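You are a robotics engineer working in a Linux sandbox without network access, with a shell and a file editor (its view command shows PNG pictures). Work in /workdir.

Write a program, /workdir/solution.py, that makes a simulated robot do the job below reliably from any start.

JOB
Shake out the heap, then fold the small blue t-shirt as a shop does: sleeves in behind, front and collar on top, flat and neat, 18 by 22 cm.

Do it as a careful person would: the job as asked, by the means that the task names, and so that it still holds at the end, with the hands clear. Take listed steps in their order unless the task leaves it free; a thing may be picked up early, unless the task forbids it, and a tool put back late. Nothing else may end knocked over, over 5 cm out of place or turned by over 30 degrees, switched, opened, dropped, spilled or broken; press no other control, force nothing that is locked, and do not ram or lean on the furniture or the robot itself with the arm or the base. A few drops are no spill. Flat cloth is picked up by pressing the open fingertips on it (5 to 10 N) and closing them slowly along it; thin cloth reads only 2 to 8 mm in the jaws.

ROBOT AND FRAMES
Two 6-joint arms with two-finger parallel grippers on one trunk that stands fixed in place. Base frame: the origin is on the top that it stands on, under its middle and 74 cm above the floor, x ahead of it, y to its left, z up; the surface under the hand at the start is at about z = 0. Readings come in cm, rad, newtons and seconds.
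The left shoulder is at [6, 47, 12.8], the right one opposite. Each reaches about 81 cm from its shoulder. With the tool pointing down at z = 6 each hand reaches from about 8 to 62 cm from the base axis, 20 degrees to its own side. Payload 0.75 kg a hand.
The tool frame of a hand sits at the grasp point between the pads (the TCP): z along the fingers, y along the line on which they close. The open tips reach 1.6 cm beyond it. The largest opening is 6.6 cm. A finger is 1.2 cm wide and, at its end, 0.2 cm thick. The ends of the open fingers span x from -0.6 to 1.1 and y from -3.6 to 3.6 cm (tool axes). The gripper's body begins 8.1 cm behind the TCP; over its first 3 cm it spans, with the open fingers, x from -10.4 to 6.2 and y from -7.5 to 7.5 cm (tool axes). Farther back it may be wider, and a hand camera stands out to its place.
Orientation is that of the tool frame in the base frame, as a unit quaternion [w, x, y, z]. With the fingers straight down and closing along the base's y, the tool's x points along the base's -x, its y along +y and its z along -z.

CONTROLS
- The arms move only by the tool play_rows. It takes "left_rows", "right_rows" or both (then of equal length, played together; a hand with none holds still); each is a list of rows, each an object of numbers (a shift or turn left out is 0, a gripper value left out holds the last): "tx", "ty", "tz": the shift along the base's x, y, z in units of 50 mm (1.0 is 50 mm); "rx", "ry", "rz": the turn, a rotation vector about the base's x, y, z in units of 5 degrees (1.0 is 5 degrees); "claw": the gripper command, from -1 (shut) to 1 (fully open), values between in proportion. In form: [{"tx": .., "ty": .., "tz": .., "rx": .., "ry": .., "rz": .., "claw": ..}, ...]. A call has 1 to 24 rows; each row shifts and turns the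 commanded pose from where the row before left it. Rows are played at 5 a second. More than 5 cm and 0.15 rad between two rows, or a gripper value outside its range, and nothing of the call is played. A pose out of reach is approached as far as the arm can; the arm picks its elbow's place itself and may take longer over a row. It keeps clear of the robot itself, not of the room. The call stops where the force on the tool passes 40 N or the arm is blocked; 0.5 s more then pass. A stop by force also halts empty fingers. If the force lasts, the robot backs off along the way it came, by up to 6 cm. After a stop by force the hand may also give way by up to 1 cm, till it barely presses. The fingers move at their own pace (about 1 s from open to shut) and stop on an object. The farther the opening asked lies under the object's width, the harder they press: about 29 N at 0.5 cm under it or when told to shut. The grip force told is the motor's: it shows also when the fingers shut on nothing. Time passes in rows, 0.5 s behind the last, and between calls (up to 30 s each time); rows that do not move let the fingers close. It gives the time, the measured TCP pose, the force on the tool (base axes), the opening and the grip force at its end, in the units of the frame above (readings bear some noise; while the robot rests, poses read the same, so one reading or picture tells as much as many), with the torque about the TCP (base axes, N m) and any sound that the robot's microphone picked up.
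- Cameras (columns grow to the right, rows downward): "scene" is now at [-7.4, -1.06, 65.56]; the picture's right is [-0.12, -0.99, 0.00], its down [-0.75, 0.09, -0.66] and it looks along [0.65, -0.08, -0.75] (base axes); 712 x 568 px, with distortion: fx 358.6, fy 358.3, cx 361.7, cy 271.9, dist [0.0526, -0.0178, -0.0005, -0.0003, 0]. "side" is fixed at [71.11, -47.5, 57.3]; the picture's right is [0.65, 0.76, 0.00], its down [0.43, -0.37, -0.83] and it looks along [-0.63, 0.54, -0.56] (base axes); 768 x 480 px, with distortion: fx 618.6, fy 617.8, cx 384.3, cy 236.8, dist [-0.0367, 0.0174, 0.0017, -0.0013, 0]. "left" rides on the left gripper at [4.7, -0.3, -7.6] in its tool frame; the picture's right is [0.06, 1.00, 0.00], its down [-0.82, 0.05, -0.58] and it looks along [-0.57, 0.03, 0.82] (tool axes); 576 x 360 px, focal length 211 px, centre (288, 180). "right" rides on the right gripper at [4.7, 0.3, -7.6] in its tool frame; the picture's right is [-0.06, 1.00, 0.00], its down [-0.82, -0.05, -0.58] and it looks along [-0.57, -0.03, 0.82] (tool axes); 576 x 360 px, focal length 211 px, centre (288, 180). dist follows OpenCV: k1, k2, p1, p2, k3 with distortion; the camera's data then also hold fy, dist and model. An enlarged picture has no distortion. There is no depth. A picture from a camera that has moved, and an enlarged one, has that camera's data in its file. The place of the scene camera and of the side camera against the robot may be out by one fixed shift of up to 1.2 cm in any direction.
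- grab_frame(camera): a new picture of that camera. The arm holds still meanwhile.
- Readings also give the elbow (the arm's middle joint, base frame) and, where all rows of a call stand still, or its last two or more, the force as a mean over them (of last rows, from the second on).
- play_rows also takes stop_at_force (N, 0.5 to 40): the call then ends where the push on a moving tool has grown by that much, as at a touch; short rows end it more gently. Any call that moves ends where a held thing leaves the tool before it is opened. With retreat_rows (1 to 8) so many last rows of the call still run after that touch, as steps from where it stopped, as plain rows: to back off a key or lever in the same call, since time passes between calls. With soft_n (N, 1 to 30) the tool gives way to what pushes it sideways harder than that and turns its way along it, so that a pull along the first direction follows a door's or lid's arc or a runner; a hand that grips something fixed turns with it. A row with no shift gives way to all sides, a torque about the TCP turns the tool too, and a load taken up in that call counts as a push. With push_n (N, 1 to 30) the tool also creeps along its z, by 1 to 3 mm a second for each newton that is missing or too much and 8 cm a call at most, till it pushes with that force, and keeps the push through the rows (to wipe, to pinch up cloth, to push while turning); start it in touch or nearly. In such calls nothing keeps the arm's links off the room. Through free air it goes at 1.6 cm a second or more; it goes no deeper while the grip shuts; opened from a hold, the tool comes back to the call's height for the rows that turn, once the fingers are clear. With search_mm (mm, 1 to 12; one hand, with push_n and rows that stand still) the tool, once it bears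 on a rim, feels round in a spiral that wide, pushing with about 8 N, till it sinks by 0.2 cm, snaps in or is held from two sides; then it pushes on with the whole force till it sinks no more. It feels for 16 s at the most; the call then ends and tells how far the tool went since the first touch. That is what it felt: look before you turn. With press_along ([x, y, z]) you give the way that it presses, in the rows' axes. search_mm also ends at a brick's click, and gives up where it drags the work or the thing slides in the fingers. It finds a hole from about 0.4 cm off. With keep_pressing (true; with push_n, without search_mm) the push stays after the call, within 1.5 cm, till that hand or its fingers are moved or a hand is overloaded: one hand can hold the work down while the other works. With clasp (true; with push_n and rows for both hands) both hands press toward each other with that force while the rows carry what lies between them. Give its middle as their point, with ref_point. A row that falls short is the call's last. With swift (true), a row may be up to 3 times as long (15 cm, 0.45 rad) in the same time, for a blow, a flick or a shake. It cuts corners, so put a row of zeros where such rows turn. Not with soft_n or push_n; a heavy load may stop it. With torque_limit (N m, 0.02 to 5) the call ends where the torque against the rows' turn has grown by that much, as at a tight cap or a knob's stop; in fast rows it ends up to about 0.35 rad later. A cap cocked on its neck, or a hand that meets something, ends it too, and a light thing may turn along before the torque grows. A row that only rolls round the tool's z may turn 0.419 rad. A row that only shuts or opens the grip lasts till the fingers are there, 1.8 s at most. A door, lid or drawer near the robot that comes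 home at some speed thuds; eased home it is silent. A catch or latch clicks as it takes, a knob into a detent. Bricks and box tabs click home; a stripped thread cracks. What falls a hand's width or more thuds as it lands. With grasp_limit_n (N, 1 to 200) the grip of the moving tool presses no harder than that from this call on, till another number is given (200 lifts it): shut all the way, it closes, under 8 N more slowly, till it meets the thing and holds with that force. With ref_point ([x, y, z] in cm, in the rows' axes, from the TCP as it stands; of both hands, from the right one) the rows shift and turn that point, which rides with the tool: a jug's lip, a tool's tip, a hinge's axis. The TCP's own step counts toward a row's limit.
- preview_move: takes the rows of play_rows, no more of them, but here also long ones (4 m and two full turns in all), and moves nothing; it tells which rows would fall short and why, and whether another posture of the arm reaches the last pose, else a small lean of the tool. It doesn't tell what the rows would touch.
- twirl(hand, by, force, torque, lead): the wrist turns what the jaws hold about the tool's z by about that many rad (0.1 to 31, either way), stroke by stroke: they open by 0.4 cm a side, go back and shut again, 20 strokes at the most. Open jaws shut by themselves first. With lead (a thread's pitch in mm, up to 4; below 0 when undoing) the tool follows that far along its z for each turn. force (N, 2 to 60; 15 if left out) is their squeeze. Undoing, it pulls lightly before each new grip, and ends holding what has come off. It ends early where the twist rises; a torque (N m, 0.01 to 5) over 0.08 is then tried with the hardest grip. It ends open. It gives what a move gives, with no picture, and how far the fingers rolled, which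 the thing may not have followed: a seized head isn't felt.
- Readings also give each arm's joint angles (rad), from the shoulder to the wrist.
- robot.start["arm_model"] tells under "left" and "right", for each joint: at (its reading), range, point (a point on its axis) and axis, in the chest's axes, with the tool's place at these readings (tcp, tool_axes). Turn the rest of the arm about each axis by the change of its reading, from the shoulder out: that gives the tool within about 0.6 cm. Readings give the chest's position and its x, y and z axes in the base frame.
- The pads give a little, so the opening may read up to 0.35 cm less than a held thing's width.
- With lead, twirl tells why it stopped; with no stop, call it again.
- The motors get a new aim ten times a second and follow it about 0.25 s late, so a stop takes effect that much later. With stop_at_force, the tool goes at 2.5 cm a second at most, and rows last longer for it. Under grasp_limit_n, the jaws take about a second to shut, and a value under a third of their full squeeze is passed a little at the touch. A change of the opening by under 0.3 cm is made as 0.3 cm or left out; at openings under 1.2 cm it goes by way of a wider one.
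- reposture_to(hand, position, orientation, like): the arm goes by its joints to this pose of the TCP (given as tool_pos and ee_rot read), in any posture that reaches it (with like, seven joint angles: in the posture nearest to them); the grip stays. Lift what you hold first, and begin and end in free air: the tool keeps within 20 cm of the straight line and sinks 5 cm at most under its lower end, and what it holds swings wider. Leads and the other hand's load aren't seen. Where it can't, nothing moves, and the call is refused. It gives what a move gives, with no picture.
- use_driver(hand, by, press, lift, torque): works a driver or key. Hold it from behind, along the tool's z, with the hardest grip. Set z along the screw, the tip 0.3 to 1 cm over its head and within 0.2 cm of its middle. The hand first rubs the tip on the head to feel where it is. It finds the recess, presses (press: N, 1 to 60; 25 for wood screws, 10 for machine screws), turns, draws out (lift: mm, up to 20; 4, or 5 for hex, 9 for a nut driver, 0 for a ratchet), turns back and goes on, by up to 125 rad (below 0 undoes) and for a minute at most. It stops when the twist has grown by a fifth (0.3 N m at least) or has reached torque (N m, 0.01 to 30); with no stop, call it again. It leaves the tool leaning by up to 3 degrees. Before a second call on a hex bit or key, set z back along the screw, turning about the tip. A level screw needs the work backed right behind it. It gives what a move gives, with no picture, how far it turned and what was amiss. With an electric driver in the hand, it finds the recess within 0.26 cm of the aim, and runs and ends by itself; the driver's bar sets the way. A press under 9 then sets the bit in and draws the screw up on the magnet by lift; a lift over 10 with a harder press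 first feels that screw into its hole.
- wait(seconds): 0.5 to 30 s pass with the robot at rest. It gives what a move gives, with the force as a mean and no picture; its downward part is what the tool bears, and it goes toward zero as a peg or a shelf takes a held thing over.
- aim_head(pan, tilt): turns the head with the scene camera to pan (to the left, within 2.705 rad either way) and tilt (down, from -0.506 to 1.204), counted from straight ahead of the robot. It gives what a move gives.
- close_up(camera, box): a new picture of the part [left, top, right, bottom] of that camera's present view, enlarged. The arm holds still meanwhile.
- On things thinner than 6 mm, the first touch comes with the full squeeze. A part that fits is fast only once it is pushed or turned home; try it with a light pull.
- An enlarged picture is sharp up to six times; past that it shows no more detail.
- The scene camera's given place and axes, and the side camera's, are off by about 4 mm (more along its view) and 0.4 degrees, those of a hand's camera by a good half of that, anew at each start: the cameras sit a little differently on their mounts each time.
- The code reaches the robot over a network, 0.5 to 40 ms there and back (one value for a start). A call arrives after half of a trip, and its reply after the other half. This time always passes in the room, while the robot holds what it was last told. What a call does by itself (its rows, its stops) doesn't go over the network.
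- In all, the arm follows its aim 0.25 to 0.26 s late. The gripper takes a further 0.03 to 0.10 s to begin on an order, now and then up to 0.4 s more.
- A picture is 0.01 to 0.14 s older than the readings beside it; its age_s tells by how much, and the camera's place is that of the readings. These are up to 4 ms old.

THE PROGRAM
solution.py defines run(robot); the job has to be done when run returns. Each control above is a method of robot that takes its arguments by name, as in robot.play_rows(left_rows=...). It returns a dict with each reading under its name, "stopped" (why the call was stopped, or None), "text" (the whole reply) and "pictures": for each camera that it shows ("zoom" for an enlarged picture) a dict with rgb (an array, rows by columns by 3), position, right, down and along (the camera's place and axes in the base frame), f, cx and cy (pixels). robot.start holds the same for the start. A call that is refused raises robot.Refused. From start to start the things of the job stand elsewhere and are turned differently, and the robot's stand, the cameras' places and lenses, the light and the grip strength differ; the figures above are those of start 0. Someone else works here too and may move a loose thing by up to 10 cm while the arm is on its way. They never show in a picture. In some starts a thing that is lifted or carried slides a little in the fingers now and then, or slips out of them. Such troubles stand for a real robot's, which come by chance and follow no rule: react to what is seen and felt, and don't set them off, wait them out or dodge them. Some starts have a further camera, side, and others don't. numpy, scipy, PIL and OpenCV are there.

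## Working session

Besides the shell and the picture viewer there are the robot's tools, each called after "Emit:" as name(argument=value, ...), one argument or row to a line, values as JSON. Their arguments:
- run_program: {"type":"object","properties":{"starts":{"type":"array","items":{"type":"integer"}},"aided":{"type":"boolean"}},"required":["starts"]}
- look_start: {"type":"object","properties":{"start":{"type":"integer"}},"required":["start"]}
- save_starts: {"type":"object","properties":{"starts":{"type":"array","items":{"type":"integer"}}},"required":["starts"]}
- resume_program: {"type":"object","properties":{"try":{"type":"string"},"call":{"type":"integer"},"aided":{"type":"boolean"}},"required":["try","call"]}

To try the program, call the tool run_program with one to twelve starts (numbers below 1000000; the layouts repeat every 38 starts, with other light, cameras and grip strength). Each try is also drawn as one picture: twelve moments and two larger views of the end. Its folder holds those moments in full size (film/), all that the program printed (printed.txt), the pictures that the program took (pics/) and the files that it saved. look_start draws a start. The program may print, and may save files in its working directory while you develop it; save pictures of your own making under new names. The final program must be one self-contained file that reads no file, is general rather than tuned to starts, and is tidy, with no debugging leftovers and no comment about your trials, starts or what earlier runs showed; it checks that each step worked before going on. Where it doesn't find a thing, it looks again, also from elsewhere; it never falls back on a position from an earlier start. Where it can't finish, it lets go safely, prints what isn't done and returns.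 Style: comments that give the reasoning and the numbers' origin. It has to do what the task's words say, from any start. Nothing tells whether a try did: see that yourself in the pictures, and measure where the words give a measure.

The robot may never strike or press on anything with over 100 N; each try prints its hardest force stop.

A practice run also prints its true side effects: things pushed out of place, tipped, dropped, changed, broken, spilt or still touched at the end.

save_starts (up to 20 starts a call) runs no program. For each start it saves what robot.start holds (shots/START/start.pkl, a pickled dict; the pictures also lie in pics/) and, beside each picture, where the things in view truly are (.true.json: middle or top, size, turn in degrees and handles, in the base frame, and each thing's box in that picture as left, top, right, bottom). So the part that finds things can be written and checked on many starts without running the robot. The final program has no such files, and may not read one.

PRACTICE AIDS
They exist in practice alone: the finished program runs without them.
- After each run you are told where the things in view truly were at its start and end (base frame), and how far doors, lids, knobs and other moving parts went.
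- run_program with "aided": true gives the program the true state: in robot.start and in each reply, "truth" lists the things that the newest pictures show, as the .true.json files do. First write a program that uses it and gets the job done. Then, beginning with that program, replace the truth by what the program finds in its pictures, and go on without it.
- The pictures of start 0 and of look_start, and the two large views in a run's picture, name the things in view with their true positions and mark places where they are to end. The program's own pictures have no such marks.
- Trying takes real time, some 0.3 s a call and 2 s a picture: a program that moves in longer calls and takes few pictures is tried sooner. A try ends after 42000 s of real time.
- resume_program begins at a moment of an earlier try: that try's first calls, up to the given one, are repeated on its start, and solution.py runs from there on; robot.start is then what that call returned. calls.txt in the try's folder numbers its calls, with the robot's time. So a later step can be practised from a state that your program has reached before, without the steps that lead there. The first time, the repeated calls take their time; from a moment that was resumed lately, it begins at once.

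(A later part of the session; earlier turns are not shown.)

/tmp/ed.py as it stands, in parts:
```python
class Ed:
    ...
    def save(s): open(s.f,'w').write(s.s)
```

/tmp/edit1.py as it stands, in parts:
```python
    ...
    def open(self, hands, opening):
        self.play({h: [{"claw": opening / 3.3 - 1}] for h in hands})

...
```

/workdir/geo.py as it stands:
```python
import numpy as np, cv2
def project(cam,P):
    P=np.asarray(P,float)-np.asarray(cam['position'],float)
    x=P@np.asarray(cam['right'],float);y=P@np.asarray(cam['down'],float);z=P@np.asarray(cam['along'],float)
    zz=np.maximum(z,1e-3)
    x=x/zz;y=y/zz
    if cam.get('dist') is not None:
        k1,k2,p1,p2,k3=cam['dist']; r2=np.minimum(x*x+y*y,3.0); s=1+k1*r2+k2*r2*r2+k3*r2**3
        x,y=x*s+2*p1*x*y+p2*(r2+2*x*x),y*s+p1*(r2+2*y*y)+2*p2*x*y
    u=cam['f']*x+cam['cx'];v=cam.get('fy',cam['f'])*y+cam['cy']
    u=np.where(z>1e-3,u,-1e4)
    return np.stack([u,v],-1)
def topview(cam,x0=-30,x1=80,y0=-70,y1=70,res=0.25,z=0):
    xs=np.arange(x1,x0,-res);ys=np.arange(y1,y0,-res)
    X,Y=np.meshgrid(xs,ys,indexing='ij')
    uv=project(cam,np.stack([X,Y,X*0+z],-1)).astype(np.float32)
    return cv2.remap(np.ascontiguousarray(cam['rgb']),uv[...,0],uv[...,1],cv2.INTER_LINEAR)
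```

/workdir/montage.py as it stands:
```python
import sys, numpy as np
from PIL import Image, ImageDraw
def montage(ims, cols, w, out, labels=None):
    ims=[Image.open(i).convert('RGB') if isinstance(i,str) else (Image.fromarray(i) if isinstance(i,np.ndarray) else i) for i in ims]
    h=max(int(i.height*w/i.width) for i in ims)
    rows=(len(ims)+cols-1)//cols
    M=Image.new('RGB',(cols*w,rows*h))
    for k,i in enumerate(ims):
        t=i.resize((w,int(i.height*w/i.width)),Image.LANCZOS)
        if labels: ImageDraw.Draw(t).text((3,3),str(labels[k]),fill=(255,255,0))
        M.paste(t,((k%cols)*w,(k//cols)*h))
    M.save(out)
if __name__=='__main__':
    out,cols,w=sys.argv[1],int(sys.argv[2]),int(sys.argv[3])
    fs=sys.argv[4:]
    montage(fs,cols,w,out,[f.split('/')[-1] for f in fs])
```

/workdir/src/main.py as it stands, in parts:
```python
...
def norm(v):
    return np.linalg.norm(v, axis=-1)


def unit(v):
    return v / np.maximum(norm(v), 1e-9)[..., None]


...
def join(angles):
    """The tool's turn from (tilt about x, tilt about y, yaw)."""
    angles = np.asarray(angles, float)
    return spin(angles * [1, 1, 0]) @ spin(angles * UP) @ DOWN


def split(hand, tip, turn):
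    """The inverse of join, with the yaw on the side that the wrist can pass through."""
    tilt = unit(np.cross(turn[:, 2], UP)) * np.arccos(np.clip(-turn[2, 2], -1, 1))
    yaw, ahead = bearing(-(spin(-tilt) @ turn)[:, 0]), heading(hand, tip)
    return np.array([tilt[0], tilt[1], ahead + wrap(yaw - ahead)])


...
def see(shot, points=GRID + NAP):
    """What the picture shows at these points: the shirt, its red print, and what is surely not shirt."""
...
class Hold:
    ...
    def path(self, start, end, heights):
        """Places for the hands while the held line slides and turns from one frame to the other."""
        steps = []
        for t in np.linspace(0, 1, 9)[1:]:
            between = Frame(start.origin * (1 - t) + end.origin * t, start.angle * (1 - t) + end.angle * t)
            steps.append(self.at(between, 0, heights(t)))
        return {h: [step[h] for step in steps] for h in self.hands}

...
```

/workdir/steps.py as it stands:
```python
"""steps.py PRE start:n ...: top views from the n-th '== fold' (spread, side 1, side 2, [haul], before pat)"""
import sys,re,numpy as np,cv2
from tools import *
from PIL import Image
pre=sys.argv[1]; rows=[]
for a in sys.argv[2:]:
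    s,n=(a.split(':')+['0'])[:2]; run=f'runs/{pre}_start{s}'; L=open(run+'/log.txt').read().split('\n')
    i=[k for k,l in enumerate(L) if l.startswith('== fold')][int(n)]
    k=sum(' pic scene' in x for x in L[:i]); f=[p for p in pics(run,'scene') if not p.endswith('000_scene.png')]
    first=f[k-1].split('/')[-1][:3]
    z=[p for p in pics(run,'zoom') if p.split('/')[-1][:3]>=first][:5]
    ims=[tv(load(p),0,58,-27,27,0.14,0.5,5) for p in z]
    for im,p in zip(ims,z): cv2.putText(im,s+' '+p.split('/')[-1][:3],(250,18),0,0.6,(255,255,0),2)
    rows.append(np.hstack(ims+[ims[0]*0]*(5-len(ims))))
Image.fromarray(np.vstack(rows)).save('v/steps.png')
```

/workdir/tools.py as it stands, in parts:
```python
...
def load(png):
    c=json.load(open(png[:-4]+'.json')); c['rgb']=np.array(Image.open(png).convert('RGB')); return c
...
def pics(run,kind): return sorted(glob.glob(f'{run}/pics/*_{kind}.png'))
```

View /workdir/v/ends.png

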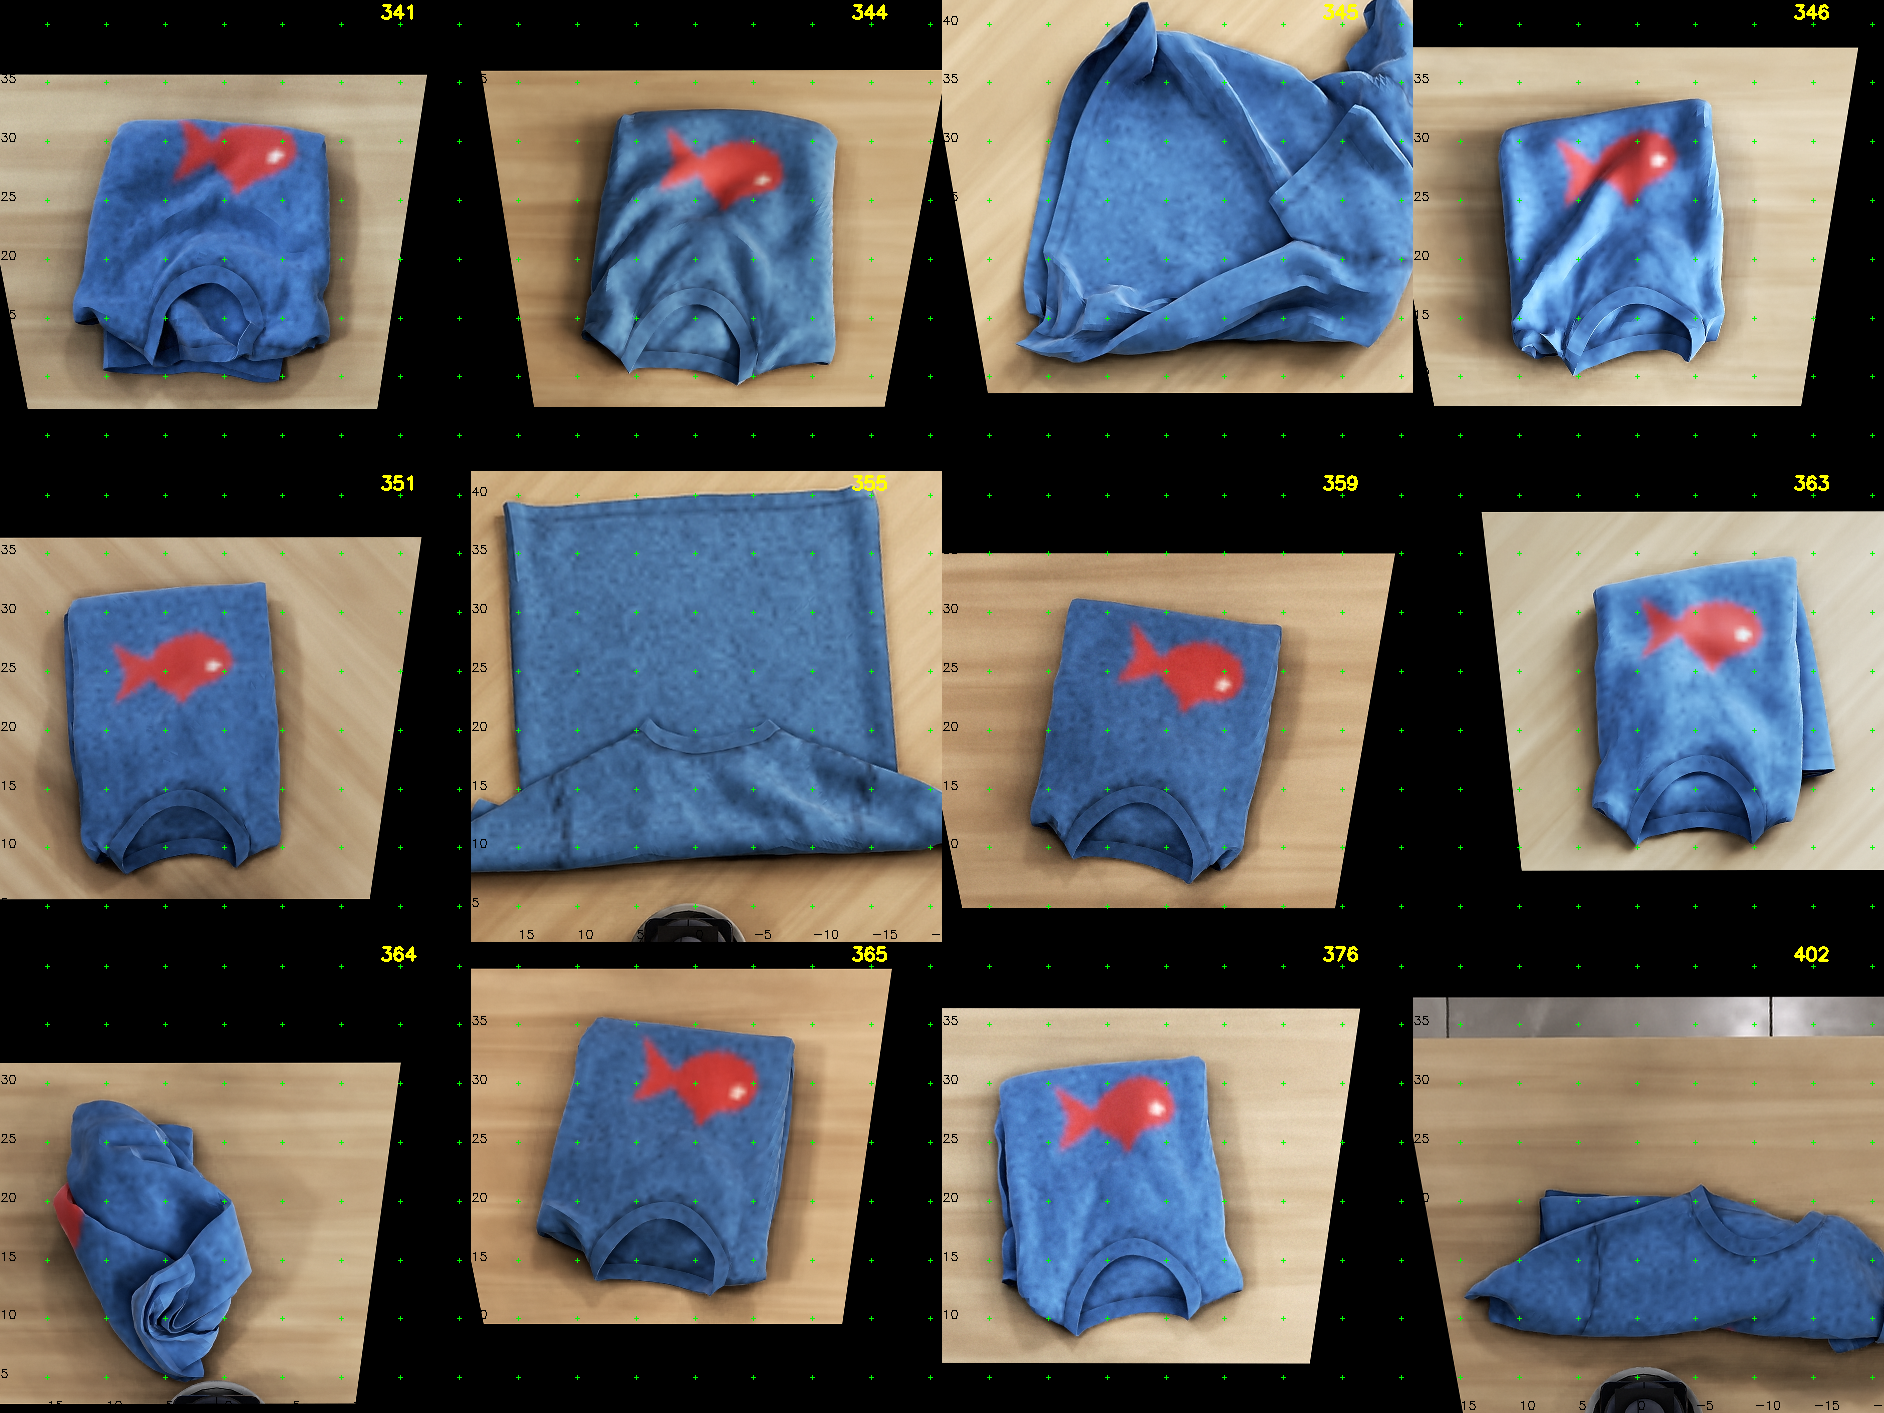

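```bash
cd /workdir && cat seq.py loop.py hang.py | head -70; for s in 345 355; do echo == $s; grep -a '^==\|^hang\|^regrasp\|MISHAP\|TURN\|EMPTY\|SLIP\|^spread\|^pinch' runs/017_start$s/log.txt | cut -c1-130; done
```

```text
"""seq.py RUNPREFIX starts... : one row per start with the top views at each look (zoom)"""
import sys,glob,re,numpy as np,cv2
from tools import *
from PIL import Image
pre=sys.argv[1]; rows=[]
for s in sys.argv[2:]:
    run=f'runs/{pre}_start{s}'
    z=pics(run,'zoom')[1:]
    ims=[tv(load(p),0,58,-30,26,0.25,0.5,10) for p in z]
    for im,p in zip(ims,z): cv2.putText(im,s+' '+p.split('/')[-1][:3],(140,14),0,0.5,(255,255,0),2)
    rows+=[ims[i:i+9] for i in range(0,len(ims),9)]
n=max(len(r) for r in rows)
Image.fromarray(np.vstack([np.hstack(r+[r[0]*0]*(n-len(r))) for r in rows])).save('v/seq.png')
"""loop.py PRE starts: the pictures of the closed loop in fold_side"""
import sys,re,numpy as np,cv2
from tools import *
from PIL import Image
pre=sys.argv[1]; rows=[]
for s in sys.argv[2:]:
    run=f'runs/{pre}_start{s}'; L=open(run+'/log.txt').read().split('\n'); ims=[]
    f=[p for p in pics(run,'scene') if not p.endswith('000_scene.png')]
    for i,l in enumerate(L):
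        if l.startswith('fold '):
            p=f[sum(' pic scene' in x for x in L[:i])-1]; im=tv(load(p),15,58,-22,26,0.11,0.5,5); print(s,p[-13:-10],l)
            cv2.putText(im,s+' '+p.split('/')[-1][:3],(250,18),0,0.6,(255,255,0),2); ims.append(im)
    rows.append(np.hstack((ims+[ims[0]*0]*4)[:4]))
Image.fromarray(np.vstack(rows)).save('v/loop.png')
"""hang.py RUNPREFIX starts...: the last hanging picture of each hold, with the true landmarks' distance to the hands"""
import sys,glob,re,ast,numpy as np,cv2
from tools import *
from PIL import Image
pre=sys.argv[1]; rows=[]
for s in sys.argv[2:]:
    run=f'runs/{pre}_start{s}'; L=open(run+'/log.txt').read().split('\n'); ims=[]
    for i,l in enumerate(L):
        if l.startswith('hang') and not any(x.startswith('hang') for x in L[i+1:i+5]):
            k=int(re.match(r'  \[(\d+)\]',L[i-1]).group(1)); tr=ast.literal_eval(L[i-1][L[i-1].index('[{'):])[0]
            j=max(j for j in range(i) if 'rows=' in L[j]); tips=[ast.literal_eval(t) for t in re.findall(r'[LR] (\[.*?\])',L[j])]
            ws=re.findall(r' w([\d.]+)',L[j])
            marks=dict(zip(['H1','H2','C1','C2'],tr['own_corners'])); marks['N']=tr['neck']
            txt=[min((round(float(np.linalg.norm(np.array(p)-t))),n) for n,p in marks.items()) for t in tips]
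            f=sorted(glob.glob(run+'/pics/*_scene.png'))
            n=sum(' pic scene' in x for x in L[:i])
            f=[p for p in f if not p.endswith('000_scene.png')][n-1]
            im=np.array(Image.open(f).convert('RGB'))[0:480,110:610]; im=cv2.resize(im,None,fx=0.72,fy=0.72,interpolation=cv2.INTER_AREA)
            cv2.putText(im,f"{s} "+' '.join(f"{n}+{d}({w})" for (d,n),w in zip(txt,ws)),(5,338),0,0.55,(255,255,0),2); ims.append(im)
    rows.append(ims)
n=max(len(r) for r in rows)
Image.fromarray(np.vstack([np.hstack(r+[r[0]*0]*(n-len(r))) for r in rows])).save('v/hang.png')
== 345
spread? [25.94, 3.57, 0.0] -1.68 width 16.43 length 21.53 low 0.55 high 0.27 sleeves [9.13, 9.53]
== tips
pinch {'left': [45.5, 3.9], 'right': [26.1, -3.6]} cost 0
hang span 18.84 sag -1.6 length 28.8 aside 14.1 fish 12.0
MISHAP the shirt is not in sight
spread? [8.43, -1.5, 0.0] 14.24 width 23.4 length 23.99 low 0.7 high 0.04 sleeves [14.54, 16.43]
== tips
pinch {'left': [27.6, 12.6], 'right': [11.4, -12.7]} cost 0
hang span 28.65 sag -0.6 length 19.2 aside 0.7 fish 19.56
regrasp right [25.11, -11.66, 0.0]
pinch {'right': [25.1, -11.7]} cost 0
hang span 25.45 sag 2.6 length 47.8 aside 0.1 fish 0.0
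== hem
pinch {'right': [48.0, -0.3], 'left': [26.4, 13.8]} cost 0
EMPTY ['left']
EMPTY ['left']
hang span 26.34 sag 1.4 length 42.0 aside 7.3 fish 34.36
spread? [13.32, 1.17, 0.0] 3.93 width 33.43 length 43.22 low 0.98 high 0.87 sleeves [17.87, 17.89]
== hem
pinch {'left': [13.7, 13.0], 'right': [13.1, -12.2]} cost 0
hang span 24.09 sag 1.6 length 41.2 aside 10.0 fish 19.52
hang span 29.17 sag -1.2 length 39.6 aside 7.0 fish 0.0
TURN
== hem
pinch {'right': [43.0, 7.4], 'left': [12.4, 6.8]} cost 0
hang span 28.84 sag 1.8 length 43.4 aside -10.8 fish 0.0
TURN
== hem
pinch {'right': [40.6, 6.8], 'left': [14.0, 7.0]} cost 0
hang span 25.46 sag 3.0 length 48.6 aside 3.1 fish 45.72
hang span 29.62 sag 1.2 length 45.2 aside 8.5 fish 14.76
spread? [12.99, -4.78, 0.0] 19.51 width 33.07 length 40.35 low 1.0 high 0.61 sleeves [18.09, 19.34]
== hem
pinch {'left': [11.4, 8.6], 'right': [12.6, -19.9]} cost 0
hang span 28.1 sag 0.8 length 41.4 aside 6.1 fish 28.0
spread? [13.13, -0.74, 0.0] -0.85 width 37.79 length 43.06 low 0.99 high 0.81 sleeves [19.5, 19.38]
== tips
pinch {'left': [33.7, 16.4], 'right': [41.5, -15.1]} cost 0
hang span 31.55 sag 4.0 length 29.2 aside -13.4 fish 0.0
hang span 31.75 sag 3.6 length 28.2 aside -13.5 fish 0.0
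== hem
pinch {'left': [14.0, 12.4], 'right': [13.4, -11.0]} cost 0
EMPTY ['right']
hang span 22.58 sag -0.4 length 24.6 aside -12.6 fish 0.0
regrasp right [40.72, -18.88, 0.0]
pinch {'right': [40.7, -18.9]} cost 0
spread? [11.94, -3.12, 0.0] -11.27 width 32.19 length 32.98 low 0.99 high 0.38 sleeves [16.21, 16.55]
== 355
spread? [25.25, 4.67, 0.0] -4.37 width 15.97 length 20.77 low 0.52 high 0.33 sleeves [8.86, 9.76]
== tips
pinch {'left': [44.1, 4.0], 'right': [25.5, -2.7]} cost 0
hang span 19.54 sag 0.2 length 23.8 aside 7.9 fish 0.0
regrasp left [23.98, 5.5, 0.0]
pinch {'left': [24.0, 5.5]} cost 0
hang span 22.43 sag 4.0 length 29.0 aside 2.7 fish 15.08
hang span 23.93 sag 4.8 length 28.2 aside 3.9 fish 12.2
hang span 26.1 sag 5.2 length 27.8 aside 1.4 fish 13.84
regrasp left [34.82, 6.78, 0.0]
pinch {'left': [34.8, 6.8]} cost 0
hang span 32.26 sag 2.4 length 30.6 aside -8.3 fish 0.0
regrasp right [37.3, 11.19, 0.0]
pinch {'right': [37.3, 11.2]} cost 0
hang span 22.97 sag -0.0 length 43.2 aside 10.1 fish 30.28
regrasp left [42.6, 3.82, 0.0]
pinch {'left': [42.6, 3.8]} cost 0
hang span 36.39 sag 5.2 length 31.8 aside -13.2 fish 0.0
hang span 39.02 sag 3.0 length 31.8 aside -10.7 fish 0.68
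regrasp right [32.63, -11.96, 0.0]
pinch {'right': [32.6, -12.0]} cost 0
hang span 35.87 sag 2.8 length 29.6 aside -14.66 fish 0.0
regrasp right [35.91, -12.86, 0.0]
pinch {'right': [35.9, -12.9]} cost 0
hang span 37.38 sag 3.6 length 30.0 aside -8.2 fish 0.6
regrasp left [32.11, -8.01, 0.0]
pinch {'left': [32.1, -8.0]} cost 0
hang span 22.99 sag -0.0 length 44.6 aside -15.6 fish 37.04
regrasp left [35.53, 6.29, 0.0]
pinch {'left': [35.5, 6.3]} cost 0
hang span 33.8 sag 5.6 length 31.2 aside -8.7 fish 2.28
hang span 35.6 sag 4.0 length 30.2 aside -6.6 fish 2.32
regrasp right [29.72, -2.51, 0.0]
pinch {'right': [29.7, -2.5]} cost 0
spread? [9.68, -0.41, 0.0] 17.74 width 35.04 length 22.87 low 0.92 high 0.03 sleeves [18.42, 22.7]
== tips
pinch {'left': [25.3, 10.6], 'right': [7.9, -22.9]} cost 0
hang span 38.42 sag 1.0 length 21.6 aside 22.2 fish 0.8
regrasp left [21.61, 16.02, 0.0]
pinch {'left': [21.6, 16.0]} cost 0
hang span 39.87 sag 2.0 length 15.4 aside 19.85 fish 0.0
regrasp left [23.7, -2.02, 0.0]
pinch {'left': [23.7, -2.0]} cost 0
hang span 23.21 sag 0.8 length 40.2 aside -2.4 fish 0.64
regrasp right [42.13, -5.07, 0.0]
pinch {'right': [42.1, -5.1]} cost 0
hang span 32.4 sag 4.8 length 33.8 aside 11.2 fish 0.8
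hang span 33.97 sag 4.2 length 34.4 aside 10.2 fish 0.12
hang span 35.83 sag 3.6 length 33.0 aside 12.8 fish 0.0
regrasp right [26.43, -17.95, 0.0]
pinch {'right': [26.4, -18.0]} cost 0
hang span 39.37 sag 3.2 length 23.8 aside 5.9 fish 0.64
regrasp left [32.93, 4.14, 0.0]
pinch {'left': [32.9, 4.1]} cost 0
hang span 31.4 sag 2.0 length 47.0 aside 1.6 fish 37.32
regrasp left [46.12, -0.63, 0.0]
pinch {'left': [46.1, -0.6]} cost 0
hang span 38.82 sag 4.8 length 38.2 aside -14.0 fish 1.92
hang span 40.18 sag 4.8 length 37.8 aside -11.7 fish 0.92
hang span 42.68 sag 4.0 length 37.4 aside -13.5 fish 0.72
spread? [9.94, -0.38, 0.0] 3.85 width 32.2 length 31.35 low 1.0 high 0.65 sleeves [24.93, 24.73]
```

```bash
cd /workdir && python3 seq.py 017 345 355 402 359 363 && python3 hang.py 017 345 355 && python3 - <<'EOF'
from PIL import Image
import numpy as np
a=np.array(Image.open('/workdir/v/hang.png')); print(a.shape)
w=360; rows=[]
for r in range(2):
    R=a[r*a.shape[0]//2:(r+1)*a.shape[0]//2]
    n=R.shape[1]//w
    for i in range(0,n,6):
        p=R[:,i*w:(i+6)*w]
        if p.max()==0: continue
        rows.append(np.pad(p,((0,0),(0,6*w-p.shape[1]),(0,0))))
Image.fromarray(np.vstack(rows)).save('/workdir/v/hang.png')
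EOF
```

```text
(692, 5760, 3)
```

View /workdir/v/seq.png

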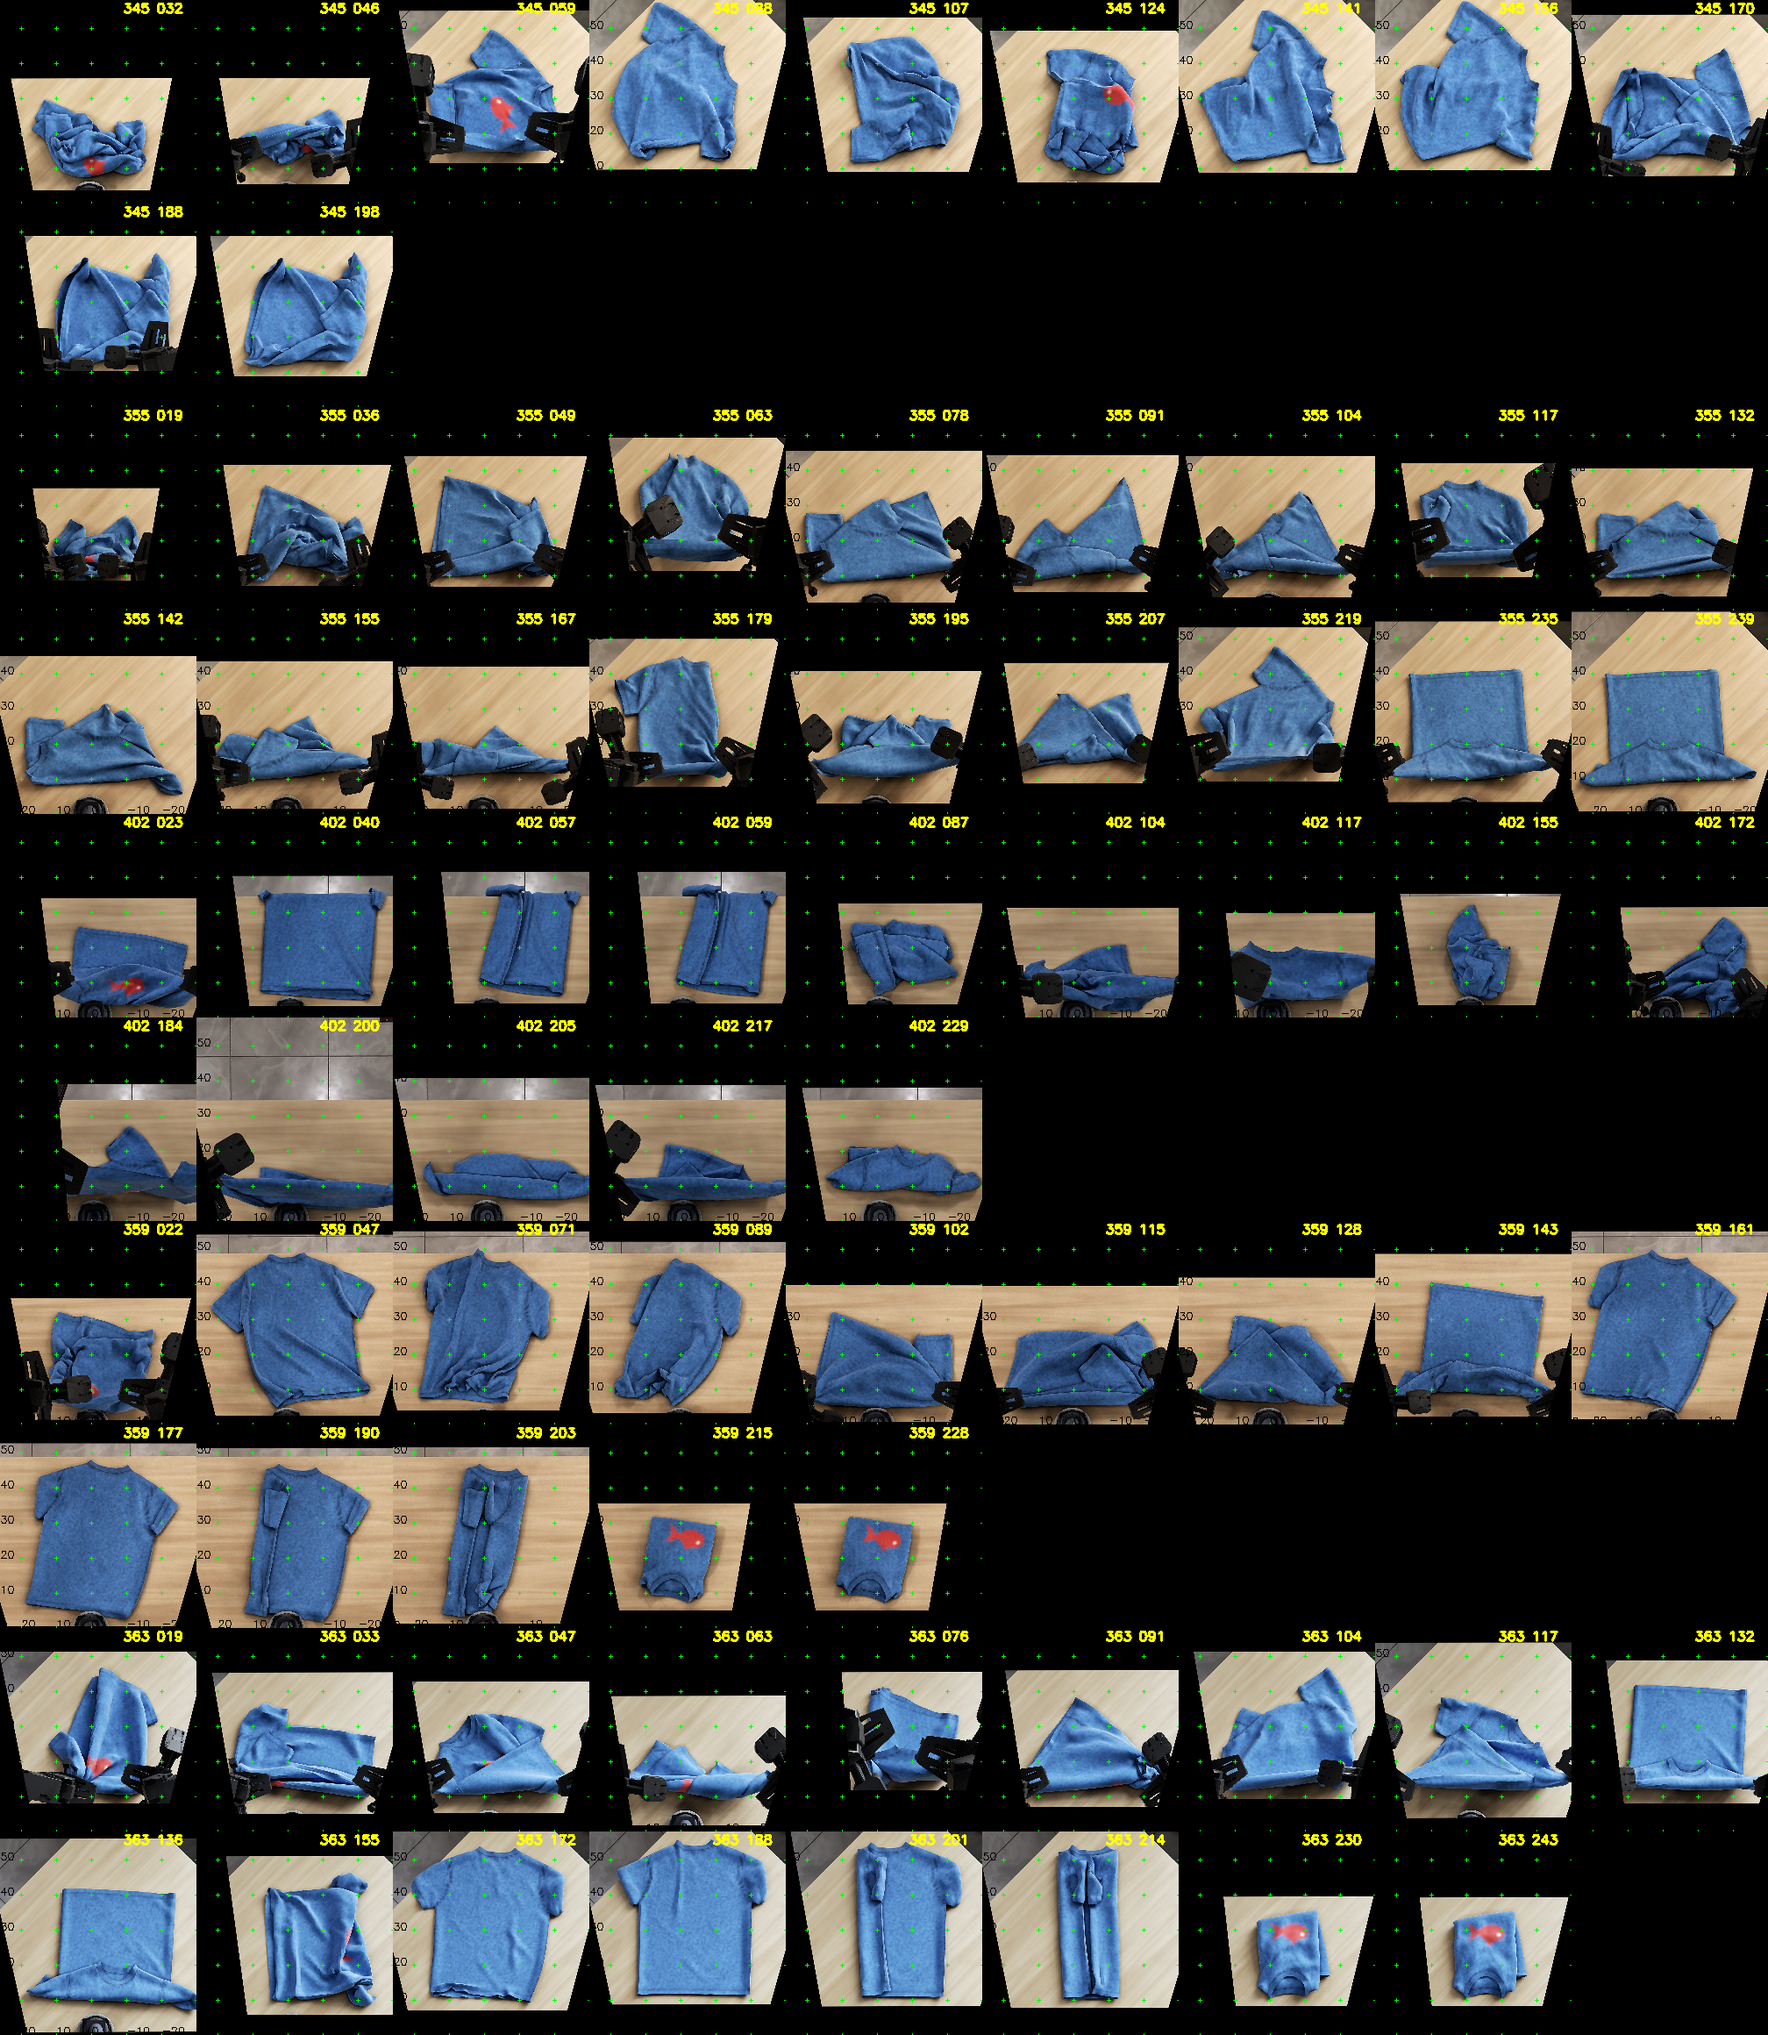

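View /workdir/v/hang.png

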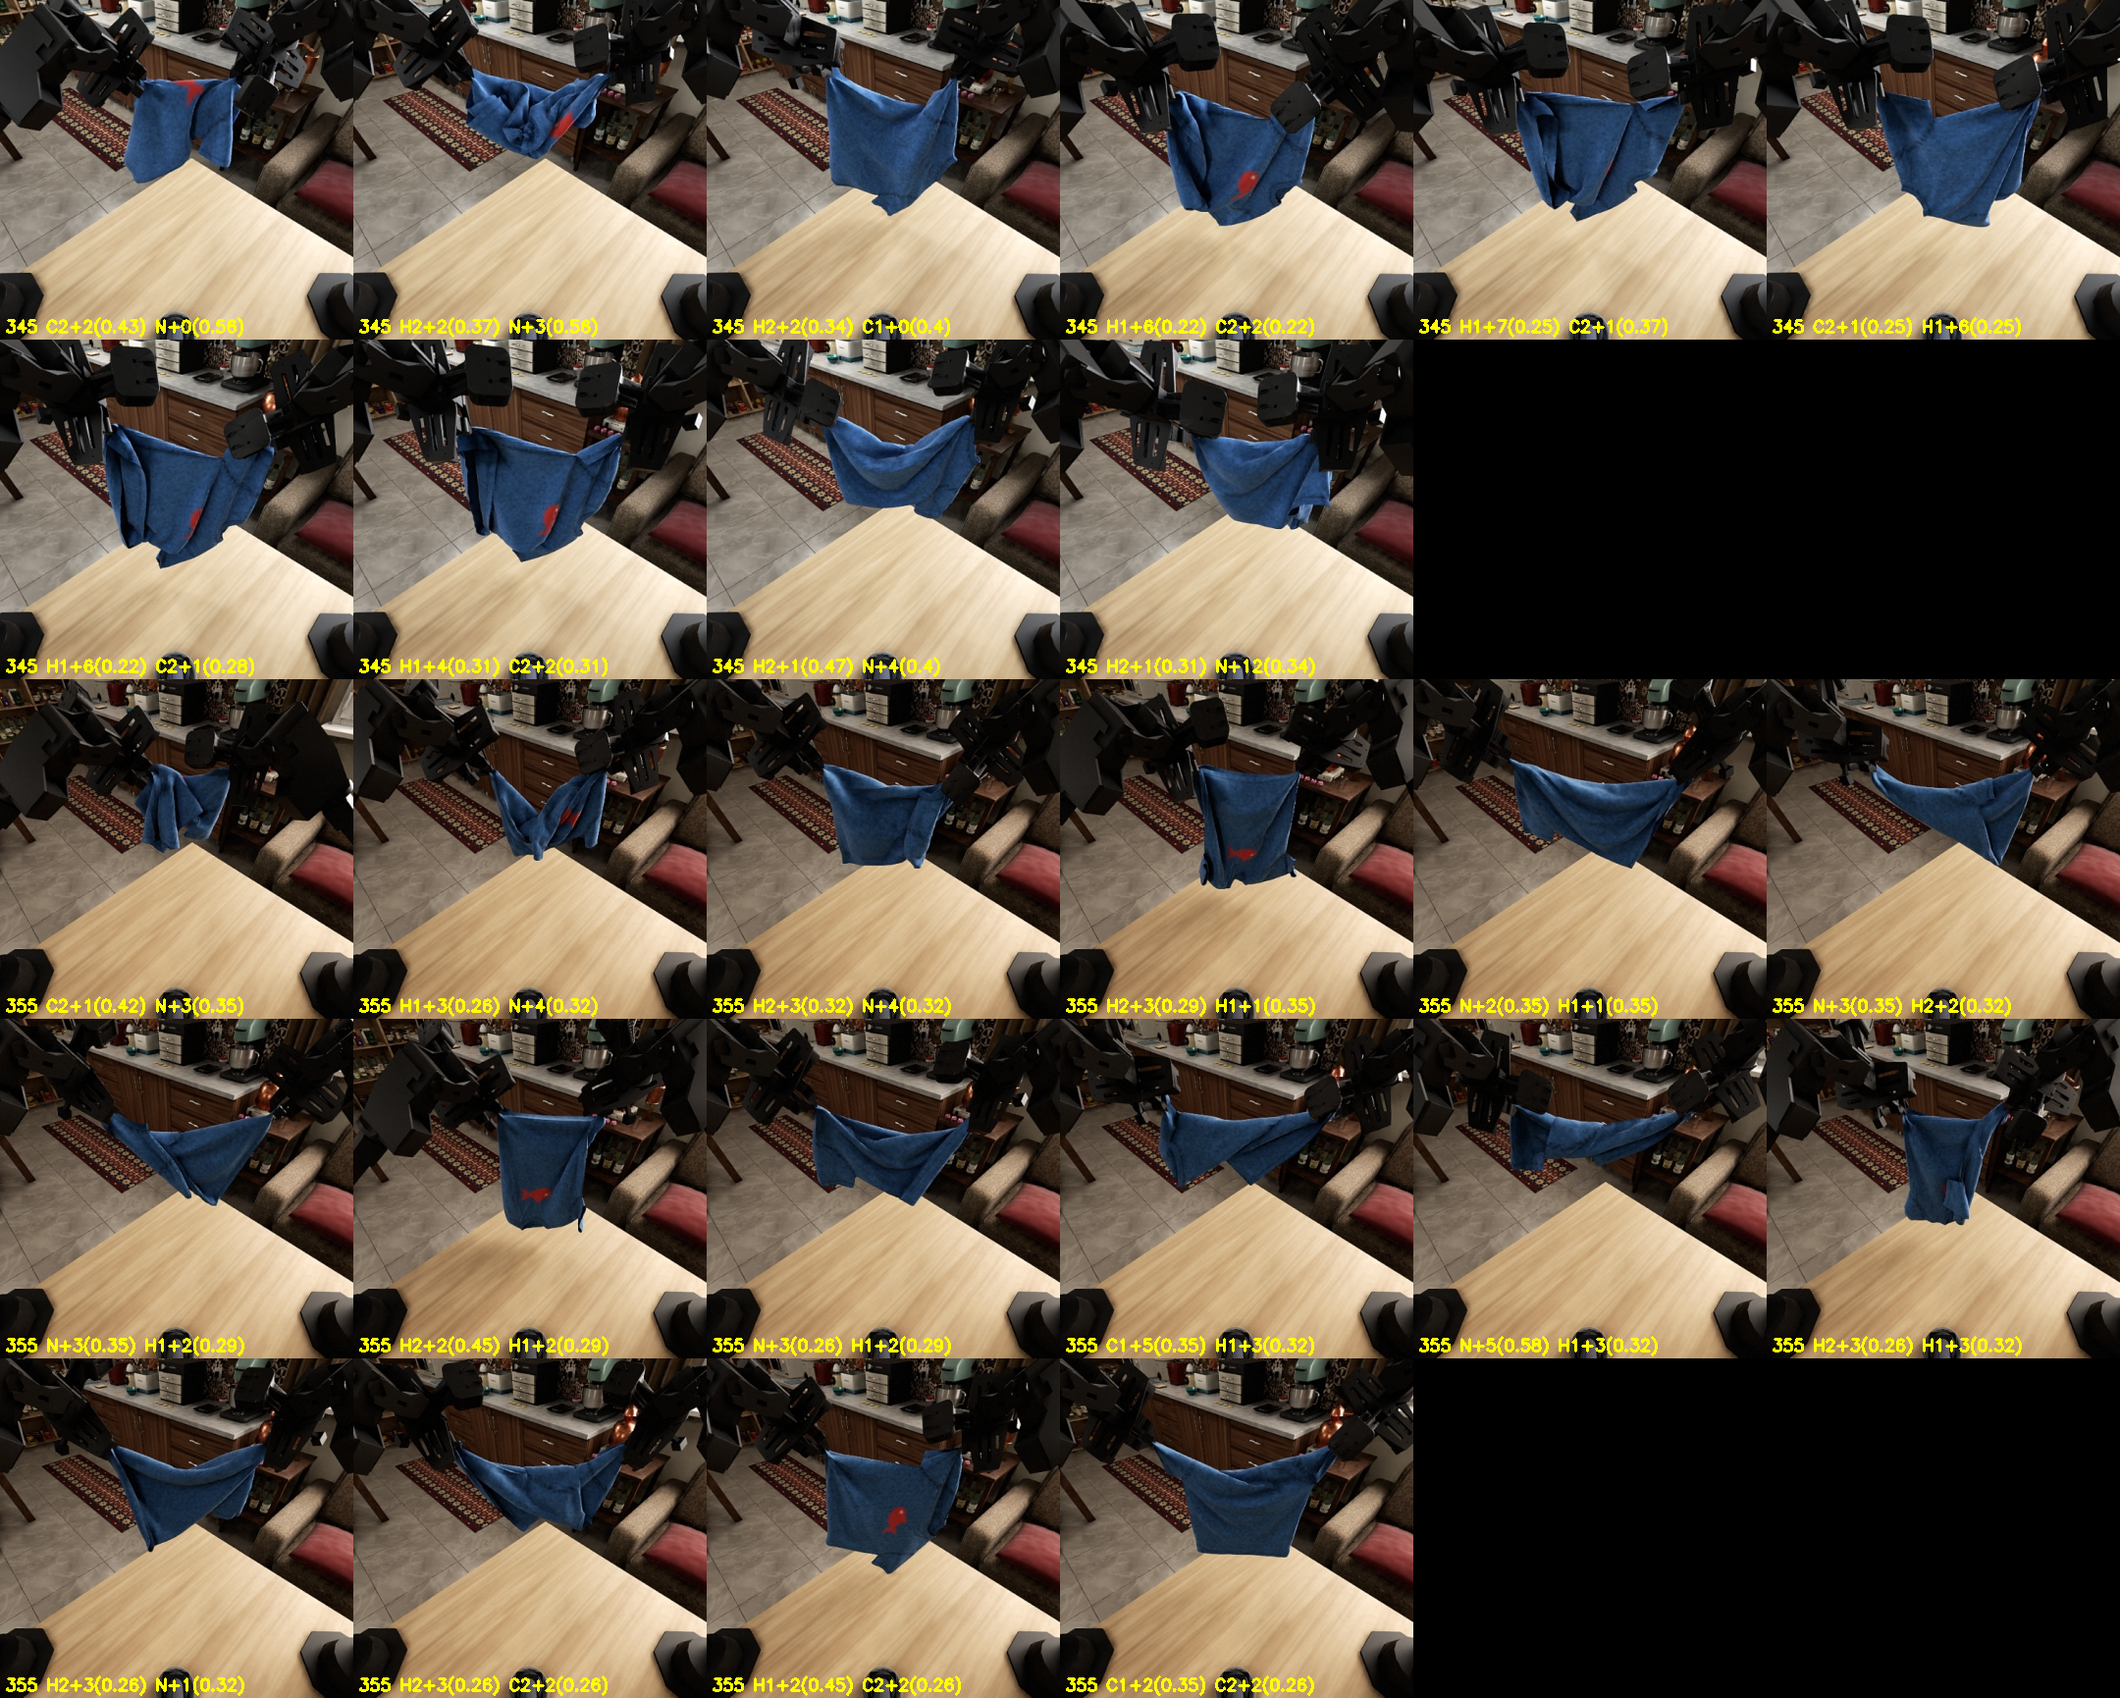

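```bash
cd /workdir && cat > hangset.py <<'EOF'
import sys,glob,re,ast,pickle,numpy as np,cv2
sys.path.insert(0,'src'); import main as M
from tools import *
D=[]
for run in sorted(glob.glob('runs/0*_start*')):
    if int(run[5:8])<6: continue
    try: L=open(run+'/log.txt').read().split('\n')
    except: continue
    f=[p for p in pics(run,'scene') if not p.endswith('000_scene.png')]
    byhem=False
    for i,l in enumerate(L):
        if l.startswith('== hem'): byhem=True
        if l.startswith(('regrasp','== tips')): byhem=False
        if l.startswith('hang span') and '[{' in L[i-1]:
            tr=[t for t in ast.literal_eval(L[i-1][L[i-1].index('[{'):]) if 'shirt' in t['name']]
            if not tr: continue
            tr=tr[0]
            j=max(j for j in range(i) if 'rows=' in L[j]); tips=[np.array(ast.literal_eval(t)) for t in re.findall(r'[LR] (\[.*?\])',L[j])]
            if len(tips)<2: continue
            marks=dict(zip(['H1','H2','C1','C2'],tr['own_corners'])); marks['N']=tr['neck']
            lab=[min((round(float(np.linalg.norm(np.array(p)-t))),n) for n,p in marks.items()) for t in tips]
            p=f[sum(' pic scene' in x for x in L[:i])-1]; shot=load(p)
            mid=(tips[0]+tips[1])/2; w=M.unit((tips[0]-tips[1])*[1,1,0])
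            drops,ws=np.arange(-2,mid[2]+2,.2),np.arange(-30,30,.2)
            v=M.see(shot,mid+ws[:,None]*w-drops[:,None,None]*M.UP)
            D.append(dict(run=run[5:],pic=p,lab=lab,span=float(np.linalg.norm(tips[0]-tips[1])),mid=mid,cloth=v.cloth,front=v.front,byhem=byhem,last=not any(x.startswith('hang') for x in L[i+1:i+5]),line=l))
pickle.dump(D,open('hangset.pkl','wb'))
from collections import Counter
print(len(D),Counter((d['byhem'],'+'.join(sorted(n for _,n in d['lab']))) for d in D if d['last']))
EOF
python3 hangset.py; python3 steps.py 017 341 341:1 344 364 363
```

```text
819 Counter({(True, 'H1+H2'): 122, (False, 'C1+C2'): 116, (False, 'C2+H2'): 88, (False, 'C2+N'): 77, (False, 'H1+N'): 30, (False, 'H2+N'): 30, (False, 'C1+H1'): 23, (False, 'C1+H2'): 19, (False, 'C2+H1'): 13, (False, 'H1+H2'): 12, (True, 'C2+H1'): 7, (True, 'H2+N'): 4, (True, 'C1+H2'): 3, (True, 'C1+N'): 2, (True, 'C2+N'): 2, (False, 'N+N'): 1})
```

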